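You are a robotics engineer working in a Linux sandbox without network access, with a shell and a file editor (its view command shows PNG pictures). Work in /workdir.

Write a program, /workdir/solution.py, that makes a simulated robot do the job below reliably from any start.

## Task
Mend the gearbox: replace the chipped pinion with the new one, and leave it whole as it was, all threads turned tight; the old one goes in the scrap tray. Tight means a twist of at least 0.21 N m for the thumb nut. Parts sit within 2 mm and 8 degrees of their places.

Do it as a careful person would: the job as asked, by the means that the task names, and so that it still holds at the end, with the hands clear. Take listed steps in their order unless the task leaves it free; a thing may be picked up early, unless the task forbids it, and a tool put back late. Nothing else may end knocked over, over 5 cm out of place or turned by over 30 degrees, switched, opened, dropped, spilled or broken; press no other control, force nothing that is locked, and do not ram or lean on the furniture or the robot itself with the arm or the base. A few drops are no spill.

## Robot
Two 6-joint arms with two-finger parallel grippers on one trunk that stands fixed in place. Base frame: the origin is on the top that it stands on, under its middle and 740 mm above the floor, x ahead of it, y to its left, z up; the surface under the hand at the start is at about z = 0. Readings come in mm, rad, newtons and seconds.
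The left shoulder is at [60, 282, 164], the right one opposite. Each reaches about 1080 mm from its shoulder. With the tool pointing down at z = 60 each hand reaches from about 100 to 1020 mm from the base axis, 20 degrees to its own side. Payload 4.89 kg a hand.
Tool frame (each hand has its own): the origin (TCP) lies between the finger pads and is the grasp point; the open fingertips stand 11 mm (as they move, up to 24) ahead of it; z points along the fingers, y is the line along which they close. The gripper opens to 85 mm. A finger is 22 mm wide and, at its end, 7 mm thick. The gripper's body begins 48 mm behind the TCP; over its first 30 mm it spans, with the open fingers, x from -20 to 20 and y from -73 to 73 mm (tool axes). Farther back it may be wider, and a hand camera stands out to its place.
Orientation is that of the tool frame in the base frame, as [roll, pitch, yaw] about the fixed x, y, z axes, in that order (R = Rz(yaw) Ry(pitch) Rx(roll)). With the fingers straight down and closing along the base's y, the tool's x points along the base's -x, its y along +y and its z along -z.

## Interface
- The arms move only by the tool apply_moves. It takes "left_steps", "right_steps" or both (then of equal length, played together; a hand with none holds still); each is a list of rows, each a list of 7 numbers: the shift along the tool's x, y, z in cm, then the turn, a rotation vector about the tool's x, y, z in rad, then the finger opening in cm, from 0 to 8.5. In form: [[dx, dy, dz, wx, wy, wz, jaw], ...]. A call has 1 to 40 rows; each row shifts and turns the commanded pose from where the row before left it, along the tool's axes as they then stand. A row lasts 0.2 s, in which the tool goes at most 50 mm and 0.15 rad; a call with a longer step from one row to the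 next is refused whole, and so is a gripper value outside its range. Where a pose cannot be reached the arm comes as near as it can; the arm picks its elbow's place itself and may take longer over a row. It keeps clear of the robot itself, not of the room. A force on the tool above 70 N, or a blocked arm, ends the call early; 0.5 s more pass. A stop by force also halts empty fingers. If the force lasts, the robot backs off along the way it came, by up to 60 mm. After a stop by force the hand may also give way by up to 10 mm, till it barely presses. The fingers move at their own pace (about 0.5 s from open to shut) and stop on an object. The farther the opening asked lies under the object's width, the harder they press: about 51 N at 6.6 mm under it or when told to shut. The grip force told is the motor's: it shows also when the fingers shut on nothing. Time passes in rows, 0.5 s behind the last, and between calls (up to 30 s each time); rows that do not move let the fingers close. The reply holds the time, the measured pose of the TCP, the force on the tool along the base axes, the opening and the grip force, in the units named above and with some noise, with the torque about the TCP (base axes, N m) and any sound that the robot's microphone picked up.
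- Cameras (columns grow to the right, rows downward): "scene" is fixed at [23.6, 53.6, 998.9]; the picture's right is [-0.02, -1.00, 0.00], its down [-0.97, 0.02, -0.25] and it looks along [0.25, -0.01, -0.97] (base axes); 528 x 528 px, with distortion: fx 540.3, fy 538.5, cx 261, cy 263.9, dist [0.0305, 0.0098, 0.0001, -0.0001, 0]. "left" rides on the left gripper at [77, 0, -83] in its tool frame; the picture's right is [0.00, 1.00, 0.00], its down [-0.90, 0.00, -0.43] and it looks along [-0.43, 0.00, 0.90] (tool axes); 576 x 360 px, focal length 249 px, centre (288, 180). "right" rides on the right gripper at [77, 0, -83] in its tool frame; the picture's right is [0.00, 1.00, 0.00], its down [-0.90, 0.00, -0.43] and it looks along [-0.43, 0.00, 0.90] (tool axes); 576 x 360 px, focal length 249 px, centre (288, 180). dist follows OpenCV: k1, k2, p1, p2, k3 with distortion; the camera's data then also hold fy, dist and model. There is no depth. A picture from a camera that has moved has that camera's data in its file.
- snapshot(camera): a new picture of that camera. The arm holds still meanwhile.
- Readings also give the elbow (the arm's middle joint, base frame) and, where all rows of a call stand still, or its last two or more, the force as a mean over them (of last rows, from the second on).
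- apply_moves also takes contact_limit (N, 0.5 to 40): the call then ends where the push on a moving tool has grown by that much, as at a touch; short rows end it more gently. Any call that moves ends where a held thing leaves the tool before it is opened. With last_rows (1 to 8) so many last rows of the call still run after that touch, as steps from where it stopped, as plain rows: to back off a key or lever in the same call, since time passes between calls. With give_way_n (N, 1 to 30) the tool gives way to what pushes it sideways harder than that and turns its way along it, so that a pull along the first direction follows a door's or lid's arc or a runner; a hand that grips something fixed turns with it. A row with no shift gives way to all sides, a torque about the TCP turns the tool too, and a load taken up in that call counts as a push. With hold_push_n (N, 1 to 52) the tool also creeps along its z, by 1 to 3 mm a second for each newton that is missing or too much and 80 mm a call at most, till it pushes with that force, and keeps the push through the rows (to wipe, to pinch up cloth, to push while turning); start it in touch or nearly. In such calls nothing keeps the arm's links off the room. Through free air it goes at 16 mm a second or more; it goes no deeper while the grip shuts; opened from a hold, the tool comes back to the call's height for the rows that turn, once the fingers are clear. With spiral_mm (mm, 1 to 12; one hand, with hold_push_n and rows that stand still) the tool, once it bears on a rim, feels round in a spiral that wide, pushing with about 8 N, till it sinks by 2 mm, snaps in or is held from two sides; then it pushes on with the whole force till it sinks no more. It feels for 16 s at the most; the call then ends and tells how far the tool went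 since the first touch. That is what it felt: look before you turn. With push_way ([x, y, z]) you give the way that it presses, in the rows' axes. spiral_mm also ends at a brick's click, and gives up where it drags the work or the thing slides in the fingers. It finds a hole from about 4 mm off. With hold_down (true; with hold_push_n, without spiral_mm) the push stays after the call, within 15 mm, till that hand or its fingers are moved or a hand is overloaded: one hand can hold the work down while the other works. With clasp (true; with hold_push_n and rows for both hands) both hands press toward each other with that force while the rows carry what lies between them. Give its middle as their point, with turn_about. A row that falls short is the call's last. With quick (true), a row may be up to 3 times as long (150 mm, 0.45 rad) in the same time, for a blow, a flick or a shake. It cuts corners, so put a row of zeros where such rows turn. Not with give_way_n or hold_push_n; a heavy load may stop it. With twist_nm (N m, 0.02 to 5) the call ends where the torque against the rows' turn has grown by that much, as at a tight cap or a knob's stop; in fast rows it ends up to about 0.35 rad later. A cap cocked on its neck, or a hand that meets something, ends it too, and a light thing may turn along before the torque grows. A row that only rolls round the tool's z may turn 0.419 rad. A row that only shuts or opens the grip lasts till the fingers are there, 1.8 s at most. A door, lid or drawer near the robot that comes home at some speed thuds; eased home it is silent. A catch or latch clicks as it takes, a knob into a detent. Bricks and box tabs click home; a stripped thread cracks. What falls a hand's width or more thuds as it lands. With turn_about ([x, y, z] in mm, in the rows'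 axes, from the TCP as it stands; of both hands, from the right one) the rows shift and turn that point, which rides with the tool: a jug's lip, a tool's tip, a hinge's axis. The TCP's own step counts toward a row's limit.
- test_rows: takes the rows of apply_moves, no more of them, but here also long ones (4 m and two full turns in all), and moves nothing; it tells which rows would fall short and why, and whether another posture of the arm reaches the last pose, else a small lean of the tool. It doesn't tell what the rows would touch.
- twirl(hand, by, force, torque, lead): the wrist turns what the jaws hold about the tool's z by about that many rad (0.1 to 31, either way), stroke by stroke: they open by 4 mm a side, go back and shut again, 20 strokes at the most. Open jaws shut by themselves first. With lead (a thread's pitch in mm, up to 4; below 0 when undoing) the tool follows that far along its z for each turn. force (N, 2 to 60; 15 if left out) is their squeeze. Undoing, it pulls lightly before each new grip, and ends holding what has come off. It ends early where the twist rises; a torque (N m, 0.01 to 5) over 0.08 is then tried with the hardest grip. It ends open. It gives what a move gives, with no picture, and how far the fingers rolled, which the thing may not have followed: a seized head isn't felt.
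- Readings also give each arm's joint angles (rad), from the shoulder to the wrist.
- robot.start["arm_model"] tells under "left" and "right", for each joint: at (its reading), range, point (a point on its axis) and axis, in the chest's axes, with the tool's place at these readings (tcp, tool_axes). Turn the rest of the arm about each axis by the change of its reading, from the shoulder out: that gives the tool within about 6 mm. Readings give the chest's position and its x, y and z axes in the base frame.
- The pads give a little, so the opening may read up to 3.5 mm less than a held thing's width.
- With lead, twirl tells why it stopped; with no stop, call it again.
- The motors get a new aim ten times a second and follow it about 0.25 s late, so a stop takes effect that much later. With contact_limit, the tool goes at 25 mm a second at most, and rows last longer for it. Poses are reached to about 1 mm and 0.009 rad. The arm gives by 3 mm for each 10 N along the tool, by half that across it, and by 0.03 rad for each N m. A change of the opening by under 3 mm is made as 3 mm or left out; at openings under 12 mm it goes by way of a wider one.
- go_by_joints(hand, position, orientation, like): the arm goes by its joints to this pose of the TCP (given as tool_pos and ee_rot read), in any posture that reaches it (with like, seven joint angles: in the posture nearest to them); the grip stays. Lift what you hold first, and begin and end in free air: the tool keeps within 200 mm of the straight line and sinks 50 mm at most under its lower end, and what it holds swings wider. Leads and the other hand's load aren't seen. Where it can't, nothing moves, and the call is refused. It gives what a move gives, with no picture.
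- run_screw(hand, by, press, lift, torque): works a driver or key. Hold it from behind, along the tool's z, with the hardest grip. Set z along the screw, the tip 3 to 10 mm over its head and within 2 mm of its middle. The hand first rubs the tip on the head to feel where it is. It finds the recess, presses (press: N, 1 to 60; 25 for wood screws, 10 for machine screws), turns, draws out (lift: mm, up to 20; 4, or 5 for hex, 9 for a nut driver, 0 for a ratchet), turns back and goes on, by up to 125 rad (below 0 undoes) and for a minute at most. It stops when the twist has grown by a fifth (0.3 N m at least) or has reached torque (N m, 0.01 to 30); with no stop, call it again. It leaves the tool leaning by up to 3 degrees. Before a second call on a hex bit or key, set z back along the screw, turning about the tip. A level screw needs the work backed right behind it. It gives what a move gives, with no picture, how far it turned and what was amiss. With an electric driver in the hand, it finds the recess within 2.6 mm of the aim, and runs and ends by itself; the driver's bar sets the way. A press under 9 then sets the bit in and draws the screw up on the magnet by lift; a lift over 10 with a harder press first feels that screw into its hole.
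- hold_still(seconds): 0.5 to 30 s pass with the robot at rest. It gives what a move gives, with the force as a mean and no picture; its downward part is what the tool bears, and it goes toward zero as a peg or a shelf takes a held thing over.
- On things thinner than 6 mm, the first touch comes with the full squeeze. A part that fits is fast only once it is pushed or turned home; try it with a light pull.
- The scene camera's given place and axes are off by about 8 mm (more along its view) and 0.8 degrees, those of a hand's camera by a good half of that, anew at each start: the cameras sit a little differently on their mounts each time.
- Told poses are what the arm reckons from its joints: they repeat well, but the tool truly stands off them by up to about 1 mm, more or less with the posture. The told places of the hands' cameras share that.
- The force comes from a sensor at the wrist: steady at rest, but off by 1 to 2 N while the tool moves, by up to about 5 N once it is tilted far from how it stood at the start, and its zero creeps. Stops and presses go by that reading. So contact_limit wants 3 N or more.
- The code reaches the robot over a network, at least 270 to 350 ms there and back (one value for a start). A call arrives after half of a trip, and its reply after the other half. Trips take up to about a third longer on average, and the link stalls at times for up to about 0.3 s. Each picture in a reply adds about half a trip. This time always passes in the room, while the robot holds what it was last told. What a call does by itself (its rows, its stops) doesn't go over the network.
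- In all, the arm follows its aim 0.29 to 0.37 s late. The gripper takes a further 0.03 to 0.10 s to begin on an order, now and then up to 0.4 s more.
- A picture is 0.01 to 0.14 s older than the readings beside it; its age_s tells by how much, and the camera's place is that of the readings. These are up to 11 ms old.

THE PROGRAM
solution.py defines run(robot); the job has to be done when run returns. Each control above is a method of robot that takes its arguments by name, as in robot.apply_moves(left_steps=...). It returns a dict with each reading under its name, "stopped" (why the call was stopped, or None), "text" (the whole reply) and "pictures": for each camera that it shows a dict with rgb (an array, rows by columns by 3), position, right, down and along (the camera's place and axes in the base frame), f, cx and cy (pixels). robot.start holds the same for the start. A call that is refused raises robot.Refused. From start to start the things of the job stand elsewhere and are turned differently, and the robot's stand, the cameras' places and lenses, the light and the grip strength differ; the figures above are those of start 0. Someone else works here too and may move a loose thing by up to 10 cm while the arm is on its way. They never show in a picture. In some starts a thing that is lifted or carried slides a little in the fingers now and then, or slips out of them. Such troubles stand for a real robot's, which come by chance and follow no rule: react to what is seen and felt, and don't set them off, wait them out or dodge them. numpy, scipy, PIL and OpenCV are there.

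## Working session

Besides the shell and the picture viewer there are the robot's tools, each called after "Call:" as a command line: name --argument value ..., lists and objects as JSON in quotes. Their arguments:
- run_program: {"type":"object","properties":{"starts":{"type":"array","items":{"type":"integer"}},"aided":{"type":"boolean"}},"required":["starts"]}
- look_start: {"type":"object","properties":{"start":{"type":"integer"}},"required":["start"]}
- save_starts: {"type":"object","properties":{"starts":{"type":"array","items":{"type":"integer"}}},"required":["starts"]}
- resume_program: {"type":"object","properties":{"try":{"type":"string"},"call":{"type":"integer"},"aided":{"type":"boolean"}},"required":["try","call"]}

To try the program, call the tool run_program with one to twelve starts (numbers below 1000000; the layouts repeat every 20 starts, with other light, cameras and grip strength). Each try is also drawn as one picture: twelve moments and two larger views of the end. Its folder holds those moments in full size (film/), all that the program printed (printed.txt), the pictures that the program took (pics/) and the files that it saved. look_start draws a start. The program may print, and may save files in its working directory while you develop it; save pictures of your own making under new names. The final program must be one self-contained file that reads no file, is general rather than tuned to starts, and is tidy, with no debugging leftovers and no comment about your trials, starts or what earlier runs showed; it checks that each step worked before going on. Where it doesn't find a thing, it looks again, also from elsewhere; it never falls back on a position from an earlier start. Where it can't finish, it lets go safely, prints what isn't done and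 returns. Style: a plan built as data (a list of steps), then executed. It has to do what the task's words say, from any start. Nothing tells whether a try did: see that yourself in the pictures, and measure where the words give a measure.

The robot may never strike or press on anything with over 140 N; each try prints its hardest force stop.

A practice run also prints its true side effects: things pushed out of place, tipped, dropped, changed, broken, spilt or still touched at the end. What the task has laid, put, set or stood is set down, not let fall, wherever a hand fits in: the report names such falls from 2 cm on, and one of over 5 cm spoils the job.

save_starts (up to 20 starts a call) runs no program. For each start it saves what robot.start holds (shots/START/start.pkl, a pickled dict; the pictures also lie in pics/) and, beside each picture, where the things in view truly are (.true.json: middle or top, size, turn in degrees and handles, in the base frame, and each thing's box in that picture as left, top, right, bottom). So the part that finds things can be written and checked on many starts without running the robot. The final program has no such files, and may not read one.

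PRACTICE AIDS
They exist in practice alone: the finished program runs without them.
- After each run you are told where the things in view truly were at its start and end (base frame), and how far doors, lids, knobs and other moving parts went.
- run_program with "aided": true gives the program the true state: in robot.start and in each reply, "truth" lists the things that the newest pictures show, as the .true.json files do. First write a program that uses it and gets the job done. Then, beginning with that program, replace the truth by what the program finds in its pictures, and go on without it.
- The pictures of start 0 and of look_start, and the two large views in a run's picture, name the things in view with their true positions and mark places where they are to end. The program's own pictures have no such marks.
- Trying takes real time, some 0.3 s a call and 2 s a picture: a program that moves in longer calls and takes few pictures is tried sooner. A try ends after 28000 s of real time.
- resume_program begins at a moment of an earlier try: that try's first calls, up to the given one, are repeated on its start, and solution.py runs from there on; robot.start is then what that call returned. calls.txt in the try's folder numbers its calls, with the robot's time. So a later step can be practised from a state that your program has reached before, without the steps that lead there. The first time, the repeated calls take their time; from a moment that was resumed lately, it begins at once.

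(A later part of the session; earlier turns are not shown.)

Call:
run_program --starts '[1,6,17,2,0,4,8,11,12,14]' --aided true

```text
start 1: the program ran to its end; ended at 848 s after 340 calls; force stops 0; side effects: none; picture: runs/039_start1/film.png
truly, at the start (base frame, mm): ring gear middle [200.0, 120.0, 25.0], turned -90.0 degrees; sun gear middle [200.0, 120.0, 49.0], turned -90.0 degrees; pinion middle [172.0, -82.0, 14.0], turned 166.0 degrees; pinion middle [238.0, 120.0, 30.0], turned 10.0 degrees; pinion middle [181.0, 152.0, 30.0], turned 130.0 degrees; pin spider middle [209.0, 120.0, 54.0], turned -90.0 degrees; bearing bridge middle [200.0, 120.0, 71.0], turned -90.0 degrees; thumb nut middle [200.0, 215.0, 87.0], turned -90.0 degrees; thumb nut middle [200.0, 25.0, 87.0], turned -90.0 degrees; drive knob middle [200.0, 120.0, 94.0], turned -90.0 degrees; chipped pinion middle [181.0, 88.0, 30.0], turned -110.0 degrees; scrap tray top [157.0, -209.0, 4.0], turned -125.0 degrees; shim carton middle [610.0, 450.0, 22.0], turned -96.0 degrees; seal carton middle [610.0, 565.0, 26.0], turned -91.0 degrees; bearing carton middle [610.0, 680.0, 30.0], turned -86.0 degrees; gearbox leaflet middle [471.0, 142.0, 133.0], turned -92.0 degrees
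truly, at the end (base frame, mm): ring gear middle [200.0, 120.0, 25.0], turned -90.0 degrees; sun gear middle [200.0, 120.0, 49.0], turned -89.0 degrees; pinion middle [181.0, 87.0, 30.0], turned -150.0 degrees; pinion middle [238.0, 120.0, 30.0], turned 10.0 degrees; pinion middle [181.0, 153.0, 30.0], turned 130.0 degrees; pin spider middle [210.0, 120.0, 54.0], turned -90.0 degrees; bearing bridge middle [200.0, 119.0, 71.0], turned -90.0 degrees; thumb nut middle [200.0, 215.0, 87.0], turned 52.0 degrees; thumb nut middle [200.0, 25.0, 87.0], turned 114.0 degrees; drive knob middle [200.0, 120.0, 94.0], turned -91.0 degrees; chipped pinion middle [157.0, -209.0, 18.0], turned 115.0 degrees; scrap tray top [157.0, -209.0, 4.0], turned -125.0 degrees; gearbox leaflet middle [471.0, 142.0, 133.0], turned -92.0 degrees; scrap tray middle [157.0, -209.0, 15.0], turned -125.0 degrees
[847] The gearbox is mended.

start 6: the program ran to its end; ended at 876 s after 322 calls; force stops 0; side effects: none; picture: runs/039_start6/film.png
truly, at the start (base frame, mm): ring gear middle [300.0, 120.0, 25.0], turned -90.0 degrees; sun gear middle [300.0, 120.0, 49.0], turned -90.0 degrees; pinion middle [213.0, -76.0, 14.0], turned -125.0 degrees; pinion middle [338.0, 120.0, 30.0], turned 10.0 degrees; pinion middle [281.0, 152.0, 30.0], turned 130.0 degrees; pin spider middle [309.0, 120.0, 54.0], turned -90.0 degrees; bearing bridge middle [300.0, 120.0, 71.0], turned -90.0 degrees; thumb nut middle [300.0, 215.0, 87.0], turned -90.0 degrees; thumb nut middle [300.0, 25.0, 87.0], turned -90.0 degrees; drive knob middle [300.0, 120.0, 94.0], turned -90.0 degrees; chipped pinion middle [281.0, 87.0, 30.0], turned -110.0 degrees; scrap tray top [323.0, -125.0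, 4.0], turned -97.0 degrees; gearbox leaflet middle [531.0, 79.0, 133.0], turned -90.0 degrees; shim carton middle [710.0, 450.0, 22.0], turned -96.0 degrees; circlip carton middle [710.0, -210.0, 30.0], turned -86.0 degrees; seal carton middle [710.0, 565.0, 26.0], turned -91.0 degrees
truly, at the end (base frame, mm): ring gear middle [300.0, 120.0, 25.0], turned -90.0 degrees; sun gear middle [300.0, 120.0, 49.0], turned -91.0 degrees; pinion middle [281.0, 87.0, 30.0], turned -49.0 degrees; pinion middle [338.0, 120.0, 30.0], turned 10.0 degrees; pinion middle [281.0, 152.0, 30.0], turned 130.0 degrees; pin spider middle [309.0, 120.0, 54.0], turned -90.0 degrees; bearing bridge middle [300.0, 119.0, 71.0], turned -90.0 degrees; thumb nut middle [300.0, 215.0, 87.0], turned -58.0 degrees; thumb nut middle [300.0, 25.0, 87.0], turned 121.0 degrees; drive knob middle [300.0, 120.0, 94.0], turned -90.0 degrees; chipped pinion middle [322.0, -125.0, 18.0], turned 145.0 degrees; scrap tray top [323.0, -125.0, 4.0], turned -97.0 degrees; gearbox leaflet middle [531.0, 79.0, 133.0], turned -90.0 degrees; scrap tray middle [323.0, -125.0, 15.0], turned -97.0 degrees
[875] The gearbox is mended.

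start 17: the program ran to its end; ended at 859 s after 364 calls; force stops 0; side effects: none; picture: runs/039_start17/film.png
truly, at the start (base frame, mm): ring gear middle [250.0, 70.0, 25.0], turned -90.0 degrees; sun gear middle [250.0, 70.0, 49.0], turned -90.0 degrees; pinion middle [297.0, -146.0, 14.0], turned 4.0 degrees; pinion middle [288.0, 70.0, 30.0], turned 10.0 degrees; pinion middle [231.0, 102.0, 30.0], turned 130.0 degrees; pin spider middle [259.0, 70.0, 54.0], turned -90.0 degrees; bearing bridge middle [250.0, 70.0, 71.0], turned -90.0 degrees; thumb nut middle [250.0, 165.0, 87.0], turned -90.0 degrees; thumb nut middle [250.0, -25.0, 87.0], turned -90.0 degrees; drive knob middle [250.0, 70.0, 94.0], turned -90.0 degrees; chipped pinion middle [231.0, 38.0, 30.0], turned -110.0 degrees; scrap tray top [163.0, -183.0, 4.0], turned -22.0 degrees; gearbox leaflet middle [584.0, 26.0, 133.0], turned -78.0 degrees; shim carton middle [660.0, 400.0, 22.0], turned -96.0 degrees; circlip carton middle [660.0, -260.0, 30.0], turned -86.0 degrees; grease carton middle [660.0, -375.0, 26.0], turned -91.0 degrees
truly, at the end (base frame, mm): ring gear middle [250.0, 70.0, 25.0], turned -90.0 degrees; sun gear middle [250.0, 70.0, 49.0], turned -91.0 degrees; pinion middle [231.0, 38.0, 30.0], turned 71.0 degrees; pinion middle [288.0, 70.0, 30.0], turned 10.0 degrees; pinion middle [231.0, 103.0, 30.0], turned 130.0 degrees; pin spider middle [259.0, 70.0, 54.0], turned -90.0 degrees; bearing bridge middle [250.0, 69.0, 71.0], turned -90.0 degrees; thumb nut middle [250.0, 165.0, 86.0], turned 115.0 degrees; thumb nut middle [250.0, -25.0, 87.0], turned 114.0 degrees; drive knob middle [250.0, 70.0, 94.0], turned -91.0 degrees; chipped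 pinion middle [162.0, -183.0, 18.0], turned 130.0 degrees; scrap tray top [163.0, -183.0, 4.0], turned -22.0 degrees; scrap tray middle [163.0, -183.0, 15.0], turned -22.0 degrees; gearbox leaflet middle [584.0, 26.0, 133.0], turned -78.0 degrees
[859] The gearbox is mended.

start 2: the program ran to its end; ended at 890 s after 351 calls; force stops 0; side effects: none; picture: runs/039_start2/film.png
truly, at the start (base frame, mm): ring gear middle [250.0, 70.0, 25.0], turned -90.0 degrees; sun gear middle [250.0, 70.0, 49.0], turned -90.0 degrees; pinion middle [378.0, 73.0, 14.0], turned -92.0 degrees; pinion middle [288.0, 70.0, 30.0], turned 10.0 degrees; pinion middle [231.0, 102.0, 30.0], turned 130.0 degrees; pin spider middle [259.0, 70.0, 54.0], turned -90.0 degrees; bearing bridge middle [250.0, 70.0, 71.0], turned -90.0 degrees; thumb nut middle [250.0, 165.0, 87.0], turned -90.0 degrees; thumb nut middle [250.0, -25.0, 87.0], turned -90.0 degrees; drive knob middle [250.0, 70.0, 94.0], turned -90.0 degrees; chipped pinion middle [231.0, 37.0, 30.0], turned -110.0 degrees; scrap tray top [164.0, -222.0, 4.0], turned -69.0 degrees; circlip carton middle [660.0, -260.0, 30.0], turned -86.0 degrees; shim carton middle [660.0, 400.0, 22.0], turned -96.0 degrees; grease carton middle [660.0, -375.0, 26.0], turned -91.0 degrees; gearbox leaflet middle [523.0, 53.0, 133.0], turned -88.0 degrees
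truly, at the end (base frame, mm): ring gear middle [250.0, 70.0, 25.0], turned -90.0 degrees; sun gear middle [250.0, 70.0, 49.0], turned -90.0 degrees; pinion middle [232.0, 37.0, 30.0], turned -30.0 degrees; pinion middle [288.0, 70.0, 30.0], turned 10.0 degrees; pinion middle [231.0, 102.0, 30.0], turned 130.0 degrees; pin spider middle [260.0, 70.0, 54.0], turned -90.0 degrees; bearing bridge middle [250.0, 70.0, 71.0], turned -90.0 degrees; thumb nut middle [250.0, 165.0, 87.0], turned 121.0 degrees; thumb nut middle [250.0, -25.0, 87.0], turned 114.0 degrees; drive knob middle [250.0, 70.0, 94.0], turned -91.0 degrees; chipped pinion middle [162.0, -222.0, 18.0], turned 126.0 degrees; scrap tray top [164.0, -222.0, 4.0], turned -69.0 degrees; gearbox leaflet middle [523.0, 53.0, 133.0], turned -88.0 degrees; scrap tray middle [164.0, -222.0, 15.0], turned -69.0 degrees
[889] The gearbox is mended.

start 0: the program ran to its end; ended at 840 s after 342 calls; force stops 0; side effects: none; picture: runs/039_start0/film.png
truly, at the start (base frame, mm): ring gear middle [300.0, 120.0, 25.0], turned -90.0 degrees; sun gear middle [300.0, 120.0, 49.0], turned -90.0 degrees; pinion middle [313.0, -100.0, 14.0], turned 110.0 degrees; pinion middle [338.0, 120.0, 30.0], turned 10.0 degrees; pinion middle [281.0, 152.0, 30.0], turned 130.0 degrees; pin spider middle [309.0, 120.0, 54.0], turned -90.0 degrees; bearing bridge middle [300.0, 120.0, 71.0], turned -90.0 degrees; thumb nut middle [300.0, 215.0, 87.0], turned -90.0 degrees; thumb nut middle [300.0, 25.0, 87.0], turned -90.0 degrees; drive knob middle [300.0, 120.0, 94.0], turned -90.0 degrees; chipped pinion middle [281.0, 88.0, 30.0], turned -110.0 degrees; scrap tray top [177.0, -96.0, 4.0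], turned -125.0 degrees; gearbox leaflet middle [585.0, 116.0, 133.0], turned -77.0 degrees; shim carton middle [710.0, 450.0, 22.0], turned -96.0 degrees; circlip carton middle [710.0, -210.0, 30.0], turned -86.0 degrees; seal carton middle [710.0, 565.0, 26.0], turned -91.0 degrees
truly, at the end (base frame, mm): ring gear middle [300.0, 120.0, 25.0], turned -90.0 degrees; sun gear middle [300.0, 120.0, 49.0], turned -89.0 degrees; pinion middle [281.0, 88.0, 30.0], turned 170.0 degrees; pinion middle [337.0, 120.0, 30.0], turned 10.0 degrees; pinion middle [281.0, 152.0, 30.0], turned 130.0 degrees; pin spider middle [310.0, 120.0, 54.0], turned -90.0 degrees; bearing bridge middle [301.0, 120.0, 71.0], turned -90.0 degrees; thumb nut middle [300.0, 215.0, 87.0], turned 125.0 degrees; thumb nut middle [300.0, 25.0, 87.0], turned 123.0 degrees; drive knob middle [300.0, 120.0, 94.0], turned -90.0 degrees; chipped pinion middle [178.0, -96.0, 18.0], turned 130.0 degrees; scrap tray top [177.0, -96.0, 4.0], turned -125.0 degrees; gearbox leaflet middle [585.0, 116.0, 133.0], turned -77.0 degrees; scrap tray middle [177.0, -96.0, 15.0], turned -125.0 degrees
[839] The gearbox is mended.

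start 4: the program ran to its end; ended at 912 s after 382 calls; force stops 0; side effects: none; picture: runs/039_start4/film.png
truly, at the start (base frame, mm): ring gear middle [300.0, 120.0, 25.0], turned -90.0 degrees; sun gear middle [300.0, 120.0, 49.0], turned -90.0 degrees; pinion middle [225.0, -59.0, 14.0], turned 123.0 degrees; pinion middle [338.0, 120.0, 30.0], turned 10.0 degrees; pinion middle [281.0, 152.0, 30.0], turned 130.0 degrees; pin spider middle [309.0, 120.0, 54.0], turned -90.0 degrees; bearing bridge middle [300.0, 120.0, 71.0], turned -90.0 degrees; thumb nut middle [300.0, 215.0, 87.0], turned -90.0 degrees; thumb nut middle [300.0, 25.0, 87.0], turned -90.0 degrees; drive knob middle [300.0, 120.0, 94.0], turned -90.0 degrees; chipped pinion middle [281.0, 88.0, 30.0], turned -110.0 degrees; scrap tray top [271.0, -173.0, 4.0], turned 86.0 degrees; gearbox leaflet middle [611.0, 109.0, 133.0], turned -103.0 degrees; circlip carton middle [710.0, -210.0, 30.0], turned -86.0 degrees; shim carton middle [710.0, 450.0, 22.0], turned -96.0 degrees; grease carton middle [710.0, -325.0, 26.0], turned -91.0 degrees
truly, at the end (base frame, mm): ring gear middle [300.0, 120.0, 25.0], turned -90.0 degrees; sun gear middle [300.0, 120.0, 49.0], turned -91.0 degrees; pinion middle [281.0, 87.0, 30.0], turned -170.0 degrees; pinion middle [338.0, 120.0, 30.0], turned 10.0 degrees; pinion middle [281.0, 152.0, 30.0], turned 130.0 degrees; pin spider middle [310.0, 120.0, 54.0], turned -90.0 degrees; bearing bridge middle [300.0, 120.0, 71.0], turned -90.0 degrees; thumb nut middle [300.0, 215.0, 87.0], turned 128.0 degrees; thumb nut middle [300.0, 25.0, 87.0], turned 120.0 degrees; drive knob middle [300.0, 120.0, 94.0], turned -90.0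 degrees; chipped pinion middle [272.0, -173.0, 18.0], turned 132.0 degrees; scrap tray top [271.0, -173.0, 4.0], turned 86.0 degrees; gearbox leaflet middle [611.0, 109.0, 133.0], turned -103.0 degrees; scrap tray middle [271.0, -173.0, 15.0], turned 86.0 degrees
[911] The gearbox is mended.

start 8: the program ran to its end; ended at 2594 s after 1070 calls; force stops 0; side effects: none; picture: runs/039_start8/film.png
truly, at the start (base frame, mm): ring gear middle [250.0, 70.0, 25.0], turned -90.0 degrees; sun gear middle [250.0, 70.0, 49.0], turned -90.0 degrees; pinion middle [145.0, -109.0, 14.0], turned 61.0 degrees; pinion middle [288.0, 70.0, 30.0], turned 10.0 degrees; pinion middle [231.0, 102.0, 30.0], turned 130.0 degrees; pin spider middle [259.0, 70.0, 54.0], turned -90.0 degrees; bearing bridge middle [250.0, 70.0, 71.0], turned -90.0 degrees; thumb nut middle [250.0, 165.0, 87.0], turned -90.0 degrees; thumb nut middle [250.0, -25.0, 87.0], turned -90.0 degrees; drive knob middle [250.0, 70.0, 94.0], turned -90.0 degrees; chipped pinion middle [231.0, 37.0, 30.0], turned -110.0 degrees; scrap tray top [260.0, -220.0, 4.0], turned -175.0 degrees; gearbox leaflet middle [484.0, 33.0, 133.0], turned -83.0 degrees; circlip carton middle [660.0, -260.0, 30.0], turned -86.0 degrees; shim carton middle [660.0, 400.0, 22.0], turned -96.0 degrees; grease carton middle [660.0, -375.0, 26.0], turned -91.0 degrees
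truly, at the end (base frame, mm): ring gear middle [250.0, 70.0, 25.0], turned -90.0 degrees; sun gear middle [250.0, 70.0, 49.0], turned -90.0 degrees; pinion middle [231.0, 37.0, 30.0], turned 111.0 degrees; pinion middle [288.0, 70.0, 30.0], turned 10.0 degrees; pinion middle [231.0, 102.0, 30.0], turned 130.0 degrees; pin spider middle [109.0, -150.0, 10.0], turned -90.0 degrees; bearing bridge middle [99.0, 90.0, 5.0], turned -90.0 degrees; thumb nut middle [490.0, 480.0, 11.0], turned 70.0 degrees; thumb nut middle [611.0, -273.0, 15.0], turned 162.0 degrees; drive knob middle [386.0, 360.0, 14.0], turned -90.0 degrees; chipped pinion middle [261.0, -220.0, 18.0], turned 130.0 degrees; scrap tray top [260.0, -221.0, 4.0], turned -175.0 degrees; gearbox leaflet middle [484.0, 33.0, 133.0], turned -83.0 degrees; scrap tray middle [260.0, -221.0, 15.0], turned -175.0 degrees
[996] Could not screw the right nut on: the right nut is not to be seen.
[1190] Could not screw the right nut on: the right nut is not to be seen.
[1383] Could not screw the right nut on: the right nut is not to be seen.
[1576] Could not screw the right nut on: the right nut is not to be seen.
[1768] Could not screw the right nut on: the right nut is not to be seen.
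[2010] Could not fetch the right nut out of the gearbox: the right nut is not to be seen.
[2126] Could not fetch the right nut out of the gearbox: the right nut is not to be seen.
[2242] Could not fetch the right nut out of the gearbox: the right nut is not to be seen.
[2357] Could not fetch the right nut out of the gearbox: the right nut is not to be seen.
[2474] Could not fetch the right nut out of the gearbox: the right nut is not to be seen.
[2589] Could not fetch the right nut out of the gearbox: the right nut is not to be seen.
[2593] Not done: fetch the right nut out of the gearbox; put the spider back; put the bridge back; screw the left nut on; turn the left nut tight; screw the right nut on; turn the right nut tight; put the knob back; press the knob home; take the hand away.

start 11: the program ran to its end; ended at 893 s after 365 calls; force stops 0; side effects: none; picture: runs/039_start11/film.png
truly, at the start (base frame, mm): ring gear middle [250.0, 70.0, 25.0], turned -90.0 degrees; sun gear middle [250.0, 70.0, 49.0], turned -90.0 degrees; pinion middle [184.0, -138.0, 14.0], turned 93.0 degrees; pinion middle [288.0, 70.0, 30.0], turned 10.0 degrees; pinion middle [231.0, 102.0, 30.0], turned 130.0 degrees; pin spider middle [259.0, 70.0, 54.0], turned -90.0 degrees; bearing bridge middle [250.0, 70.0, 71.0], turned -90.0 degrees; thumb nut middle [250.0, 165.0, 87.0], turned -90.0 degrees; thumb nut middle [250.0, -25.0, 87.0], turned -90.0 degrees; drive knob middle [250.0, 70.0, 94.0], turned -90.0 degrees; chipped pinion middle [231.0, 37.0, 30.0], turned -110.0 degrees; scrap tray top [348.0, -213.0, 4.0], turned -62.0 degrees; gearbox leaflet middle [586.0, 56.0, 133.0], turned -99.0 degrees; circlip carton middle [660.0, -260.0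, 30.0], turned -86.0 degrees; scrap tray middle [348.0, -213.0, 15.0], turned -62.0 degrees; grease carton middle [660.0, -375.0, 26.0], turned -91.0 degrees
truly, at the end (base frame, mm): ring gear middle [250.0, 70.0, 25.0], turned -90.0 degrees; sun gear middle [250.0, 70.0, 49.0], turned -91.0 degrees; pinion middle [231.0, 37.0, 30.0], turned 171.0 degrees; pinion middle [288.0, 70.0, 30.0], turned 10.0 degrees; pinion middle [231.0, 102.0, 30.0], turned 130.0 degrees; pin spider middle [259.0, 70.0, 54.0], turned -90.0 degrees; bearing bridge middle [250.0, 70.0, 71.0], turned -90.0 degrees; thumb nut middle [250.0, 165.0, 87.0], turned 128.0 degrees; thumb nut middle [250.0, -25.0, 87.0], turned -114.0 degrees; drive knob middle [250.0, 70.0, 94.0], turned -90.0 degrees; chipped pinion middle [348.0, -213.0, 18.0], turned 134.0 degrees; scrap tray top [348.0, -214.0, 4.0], turned -62.0 degrees; gearbox leaflet middle [586.0, 56.0, 133.0], turned -99.0 degrees; scrap tray middle [348.0, -214.0, 15.0], turned -62.0 degrees
[892] The gearbox is mended.

start 12: the program ran to its end; ended at 1972 s after 699 calls; force stops 0; side effects: none; picture: runs/039_start12/film.png
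truly, at the start (base frame, mm): ring gear middle [250.0, 120.0, 25.0], turned -90.0 degrees; sun gear middle [250.0, 120.0, 49.0], turned -90.0 degrees; pinion middle [222.0, -65.0, 14.0], turned -67.0 degrees; pinion middle [288.0, 120.0, 30.0], turned 10.0 degrees; pinion middle [231.0, 152.0, 30.0], turned 130.0 degrees; pin spider middle [259.0, 120.0, 54.0], turned -90.0 degrees; bearing bridge middle [250.0, 120.0, 71.0], turned -90.0 degrees; thumb nut middle [250.0, 215.0, 87.0], turned -90.0 degrees; thumb nut middle [250.0, 25.0, 87.0], turned -90.0 degrees; drive knob middle [250.0, 120.0, 94.0], turned -90.0 degrees; chipped pinion middle [231.0, 88.0, 30.0], turned -110.0 degrees; scrap tray top [297.0, -228.0, 4.0], turned -104.0 degrees; gearbox leaflet middle [522.0, 104.0, 133.0], turned -104.0 degrees; circlip carton middle [660.0, -210.0, 30.0], turned -86.0 degrees; shim carton middle [660.0, 450.0, 22.0], turned -96.0 degrees; seal carton middle [660.0, 565.0, 26.0], turned -91.0 degrees
truly, at the end (base frame, mm): ring gear middle [250.0, 120.0, 25.0], turned -90.0 degrees; sun gear middle [250.0, 120.0, 49.0], turned -89.0 degrees; pinion middle [231.0, 87.0, 30.0], turned -11.0 degrees; pinion middle [288.0, 120.0, 30.0], turned 10.0 degrees; pinion middle [231.0, 152.0, 30.0], turned 130.0 degrees; pin spider middle [260.0, 120.0, 54.0], turned -90.0 degrees; bearing bridge middle [408.0, 421.0, 15.0], turned -53.0 degrees; thumb nut middle [343.0, 350.0, 15.0], turned -74.0 degrees; thumb nut middle [310.0, -90.0, 11.0], turned -150.0 degrees; drive knob middle [369.0, 315.0, 14.0], turned -91.0 degrees; chipped pinion middle [297.0, -227.0, 18.0], turned 135.0 degrees; scrap tray top [297.0, -228.0, 4.0], turned -104.0 degrees; shim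 carton middle [660.0, 450.0, 22.0], turned -96.0 degrees; seal carton middle [660.0, 565.0, 26.0], turned -91.0 degrees; bearing carton middle [660.0, 680.0, 30.0], turned -86.0 degrees; gearbox leaflet middle [523.0, 102.0, 133.0], turned -104.0 degrees
[476] Could not put the bridge back: the bridge has slipped out of the fingers.
[570] Could not put the bridge back: the fingers have not got the bridge.
[927] Could not put the bridge back: the bridge is not to be seen.
[1289] Could not put the bridge back: the bridge is not to be seen.
[1654] Could not put the bridge back: the bridge is not to be seen.
[1958] Could not put the bridge back: the bridge is not to be seen.
[1972] Not done: put the bridge back; screw the left nut on; turn the left nut tight; screw the right nut on; turn the right nut tight; put the knob back; press the knob home; take the hand away.

start 14: the program ran to its end; ended at 815 s after 325 calls; force stops 0; side effects: none; picture: runs/039_start14/film.png
truly, at the start (base frame, mm): ring gear middle [300.0, 70.0, 25.0], turned -90.0 degrees; sun gear middle [300.0, 70.0, 49.0], turned -90.0 degrees; pinion middle [349.0, -137.0, 14.0], turned -14.0 degrees; pinion middle [338.0, 70.0, 30.0], turned 10.0 degrees; pinion middle [281.0, 102.0, 30.0], turned 130.0 degrees; pin spider middle [309.0, 70.0, 54.0], turned -90.0 degrees; bearing bridge middle [300.0, 70.0, 71.0], turned -90.0 degrees; thumb nut middle [300.0, 165.0, 87.0], turned -90.0 degrees; thumb nut middle [300.0, -25.0, 87.0], turned -90.0 degrees; drive knob middle [300.0, 70.0, 94.0], turned -90.0 degrees; chipped pinion middle [281.0, 37.0, 30.0], turned -110.0 degrees; scrap tray top [173.0, -179.0, 4.0], turned -45.0 degrees; gearbox leaflet middle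 [542.0, 86.0, 133.0], turned -75.0 degrees; circlip carton middle [710.0, -260.0, 30.0], turned -86.0 degrees; shim carton middle [710.0, 400.0, 22.0], turned -96.0 degrees; grease carton middle [710.0, -375.0, 26.0], turned -91.0 degrees
truly, at the end (base frame, mm): ring gear middle [300.0, 70.0, 25.0], turned -90.0 degrees; sun gear middle [300.0, 70.0, 49.0], turned -89.0 degrees; pinion middle [282.0, 37.0, 30.0], turned 30.0 degrees; pinion middle [338.0, 70.0, 30.0], turned 10.0 degrees; pinion middle [281.0, 102.0, 30.0], turned 130.0 degrees; pin spider middle [310.0, 70.0, 54.0], turned -90.0 degrees; bearing bridge middle [300.0, 70.0, 71.0], turned -90.0 degrees; thumb nut middle [300.0, 165.0, 87.0], turned 119.0 degrees; thumb nut middle [300.0, -25.0, 87.0], turned 123.0 degrees; drive knob middle [300.0, 70.0, 94.0], turned -88.0 degrees; chipped pinion middle [172.0, -178.0, 18.0], turned 121.0 degrees; scrap tray top [173.0, -180.0, 4.0], turned -45.0 degrees; gearbox leaflet middle [542.0, 86.0, 133.0], turned -75.0 degrees; scrap tray middle [173.0, -180.0, 15.0], turned -45.0 degrees
[814] The gearbox is mended.
```

```bash
cd /workdir/dev; cat lg.py; cat hooks.py; grep -n "DROPPED\|Could" ../runs/039_start8/log.txt ../runs/039_start12/log.txt | cut -c1-260
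```

```text
#!/usr/bin/env python3
"""lg.py run from to : compact log lines between two call numbers"""
import sys,re
run=sys.argv[1]; a=int(sys.argv[2]) if len(sys.argv)>2 else 0; b=int(sys.argv[3]) if len(sys.argv)>3 else 10**6
n=0; skipped=0
for l in open(f'/workdir/runs/{run}/log.txt'):
    m=re.match(r'\s*#(\d+)',l)
    if m: n=int(m.group(1))
    if not a<=n<=b: continue
    if 'no reach' in l: skipped+=1; continue
    if skipped: print('  (no reach x%d)'%skipped); skipped=0
    l=l.rstrip().replace('play<','').replace('move<','').replace('<carry_out','').replace("{'contact_limit': ",'cl').replace('}','').replace("{'twist_nm': ",'tw').replace('None ','')
    l=re.sub(r'stopped in row (\d+) \(left hand\): the force on the tool changed by.*?(heard.*)?$',r'TOUCH r\1 \2',l)
    l=re.sub(r'stopped in row (\d+) \(left hand\): the torque grew by.*?(heard.*)?$',r'TWIST r\1 \2',l)
    l=re.sub(r'\s+',' ',l).replace('[ ','[').replace(' ]',']').replace('.0,',',').replace('.0]',']')
    if re.match(r' #\d+ look',l): print(l.split(' look')[0].strip(),end=' '); continue
    print(l[:210].strip())

# ---- development hooks
import pickle as _pk, time as _tm, sys as _sys, traceback as _tb
_log=open('log.txt','w',buffering=1); _print=print; _S=dict(n=0,clock=0,truth=None,job=None,step='')
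np.set_printoptions(suppress=True,precision=1,linewidth=250)
def L(*a): _print(*a,file=_log)
def print(*a):
    if 'slipped' not in str(a) or not _S.pop('quiet',0): _print('[%d]'%_S['clock'],*a)
    L('!!!!',*a)
def _d(T): return '(%.1f %.1f %.1f y%.1f t%.1f)'%(*T[:3,3],yaw_of(T),tilt_of(T))
_NAMES={'pinion':'pinion','knob':'drive knob','left nut':'thumb nut','right nut':'thumb nut','bridge':'bearing bridge','spider':'pin spider','new pinion':'pinion','chipped pinion':'chipped pinion','tray':'scrap tray'}
def _true(part,at=None):
    T=[t for t in _S['truth'] or [] if t['name']==_NAMES[part.name] and 'centre' in t]
    if not T: return ''
    at=part.placed if at is None else at
    t=min(T,key=lambda t:np.linalg.norm(np.array(t['centre'])-apply(at,part.shape.middle))); return 'TRUE %s y%s t%s'%(t['centre'],t['yaw'],t['tilt'])
_call=Arm.call
def _c(self,control,**kw):
    r=getattr(self.robot,control)(**kw); self.read(r); _S['clock']=r['clock']; _S['n']+=1
    ex=[l for l in r['text'].split('\n') if not l.startswith(('left_','right_','chest','clock','truth')) and 'joints allow' not in l and l.strip()]
    n=len(kw.get(self.hand+'_steps',[])); o={k:v for k,v in kw.items() if 'steps' not in k}
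    L('  #%d t%.0f %s n%d %s'%(_S['n'],r['clock'],_sys._getframe(2).f_code.co_name+'<'+_sys._getframe(3).f_code.co_name+'<'+_sys._getframe(4).f_code.co_name if control=='apply_moves' else control,n,o or ''),_d(self.tool@DOWN),'F',self.force,'T%.2f'%r[self.hand+'_wrist_torque'][2],'w%.1f g%.0f'%(self.opening,r[self.hand+'_finger_force']),' | '.join(ex)[:260])
Arm.call=_c
_reaches=Arm.reaches
def _r(self,w):
    ok=_reaches(self,w); _S['n']+=1
    if not ok: L('  #%d no reach'%_S['n'],_d(w[-1]@DOWN))
    return ok
Arm.reaches=_r
def _look(self):
    r=self.robot.snapshot(camera=self.arm.hand); pic=r['pictures'][self.arm.hand]; _S['truth']=r.get('truth'); _S['n']+=1; _S['job']=self
    who=_sys._getframe(1).f_code.co_name
    _pk.dump(dict(pic={k:v for k,v in pic.items() if k!='rgb'},tool=self.arm.tool,w=self.arm.opening,truth=r.get('truth'),who=who,step=_S['step'],mount=self.lens.mount,balance=self.lens.balance,
        held=self.held and self.held.name,parts={k:(p.placed,p.seat,p.grasp) for k,p in self.parts.items()},jpg=cv2.imencode('.png',pic['rgb'])[1]),open('v%03d.pkl'%_S['n'],'wb'))
    L('  #%d look'%_S['n'],who)
    return View(pic,self.arm.tool,self.arm.opening,self.lens)
Job.look=_look
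_last={}
def _wrapfit(name):
    f=globals()[name]
    def g(*a,**k):
        r=f(*a,**k); _last.setdefault('s',[]).append(round(float(r.score),2)); return r
    globals()[name]=g
_wrapfit('fit')
def _wrap(name):
    f=getattr(Job,name)
    def g(self,*a,**k):
        _last['s']=[]; r=f(self,*a,**k)
        p=a[0] if a and isinstance(a[0],Part) else self.held
        if p is not None:
            at=self.arm.tool@p.grasp if self.held is p else p.placed
            L('    =',name,p.name,r if not isinstance(r,np.ndarray) else _d(r),_d(at),'mid',apply(at,p.shape.middle),'grasp '+_d(DOWN@p.grasp) if self.held is p else '','score',max(_last['s'],default=None) if name!='pick' else _last['s'][-1:],_true(p,at))
        return r
    setattr(Job,name,g)
for _n in ('locate','examine','measure_on_axis','track_held','pick','seize','is_scrapped'): _wrap(_n)
_co=carry_out
def carry_out(job,step):
    _S['step']=step.words; L('STEP',step.words,'t%.0f'%_S['clock'])
    _pk.dump(dict(step=step.words,frame=job.frame,fixed=job.fixed,pins=job.pins,mount=job.lens.mount,balance=job.lens.balance,bare=job.bench.bare,clutter=job.bench.clutter.astype(np.float16),jaw=job.arm.jaw,
        model=job.robot.start.get('arm_model'),parts={k:{f:v for f,v in p.__dict__.items() if f!='shape'} for k,p in job.parts.items()}),open('s%03d.pkl'%_S['n'],'wb'))
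    try: return _co(job,step)
    except Exception: L(_tb.format_exc()); raise

_dc=Job.drag_clear
def _drag(self,part): L('!!!! drag',part.name); return _dc(self,part)
Job.drag_clear=_drag
../runs/039_start8/log.txt:52:DROPPED left nut (249.7 164.3 89.1 y-59.6 t0.3)
../runs/039_start8/log.txt:53:!!!! Could not undo the left nut: the left nut has slipped out of the fingers.
../runs/039_start8/log.txt:97:DROPPED right nut (250.5 -26.0 88.1 y-60.3 t0.3)
../runs/039_start8/log.txt:98:!!!! Could not undo the right nut: the right nut has slipped out of the fingers.
../runs/039_start8/log.txt:134:DROPPED bridge (251.3 69.6 66.0 y0.1 t0.0)
../runs/039_start8/log.txt:135:!!!! Could not lift the bridge off: the bridge has slipped out of the fingers.
../runs/039_start8/log.txt:175:DROPPED spider (250.3 69.6 44.0 y-0.4 t0.0)
../runs/039_start8/log.txt:176:!!!! Could not lift the spider off: the spider has slipped out of the fingers.
../runs/039_start8/log.txt:269:DROPPED bridge (251.7 69.5 94.6 y-0.0 t0.3)
../runs/039_start8/log.txt:270:!!!! Could not put the bridge back: the bridge has slipped out of the fingers.
../runs/039_start8/log.txt:290:DROPPED bridge (250.9 69.6 66.1 y-0.1 t0.0)
../runs/039_start8/log.txt:291:!!!! Could not put the bridge back: the bridge has slipped out of the fingers.
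../runs/039_start8/log.txt:333:DROPPED left nut (250.7 164.4 94.1 y-58.8 t0.2)
../runs/039_start8/log.txt:334:!!!! Could not screw the left nut on: the left nut has slipped out of the fingers.
../runs/039_start8/log.txt:395:DROPPED right nut (251.1 -25.0 99.5 y-65.5 t0.1)
../runs/039_start8/log.txt:396:!!!! Could not screw the right nut on: the right nut has slipped out of the fingers.
../runs/039_start8/log.txt:471:!!!! Could not screw the right nut on: the right nut is not to be seen.
../runs/039_start8/log.txt:546:!!!! Could not screw the right nut on: the right nut is not to be seen.
../runs/039_start8/log.txt:621:!!!! Could not screw the right nut on: the right nut is not to be seen.
../runs/039_start8/log.txt:696:!!!! Could not screw the right nut on: the right nut is not to be seen.
../runs/039_start8/log.txt:771:!!!! Could not screw the right nut on: the right nut is not to be seen.
../runs/039_start8/log.txt:867:!!!! Could not fetch the right nut out of the gearbox: the right nut is not to be seen.
../runs/039_start8/log.txt:910:!!!! Could not fetch the right nut out of the gearbox: the right nut is not to be seen.
../runs/039_start8/log.txt:953:!!!! Could not fetch the right nut out of the gearbox: the right nut is not to be seen.
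../runs/039_start8/log.txt:996:!!!! Could not fetch the right nut out of the gearbox: the right nut is not to be seen.
../runs/039_start8/log.txt:1039:!!!! Could not fetch the right nut out of the gearbox: the right nut is not to be seen.
../runs/039_start8/log.txt:1082:!!!! Could not fetch the right nut out of the gearbox: the right nut is not to be seen.
../runs/039_start12/log.txt:52:DROPPED left nut (250.5 214.3 89.1 y-60.2 t0.3)
../runs/039_start12/log.txt:53:!!!! Could not undo the left nut: the left nut has slipped out of the fingers.
../runs/039_start12/log.txt:112:DROPPED bridge (249.9 119.7 66.0 y-0.0 t0.0)
../runs/039_start12/log.txt:113:!!!! Could not lift the bridge off: the bridge has slipped out of the fingers.
../runs/039_start12/log.txt:153:DROPPED spider (250.4 119.8 44.0 y-0.0 t0.0)
../runs/039_start12/log.txt:154:!!!! Could not lift the spider off: the spider has slipped out of the fingers.
../runs/039_start12/log.txt:241:!!!! Could not put the bridge back: the bridge has slipped out of the fingers.
../runs/039_start12/log.txt:275:!!!! Could not put the bridge back: the fingers have not got the bridge.
../runs/039_start12/log.txt:382:!!!! Could not put the bridge back: the bridge is not to be seen.
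../runs/039_start12/log.txt:490:!!!! Could not put the bridge back: the bridge is not to be seen.
../runs/039_start12/log.txt:598:!!!! Could not put the bridge back: the bridge is not to be seen.
../runs/039_start12/log.txt:690:!!!! Could not put the bridge back: the bridge is not to be seen.
```

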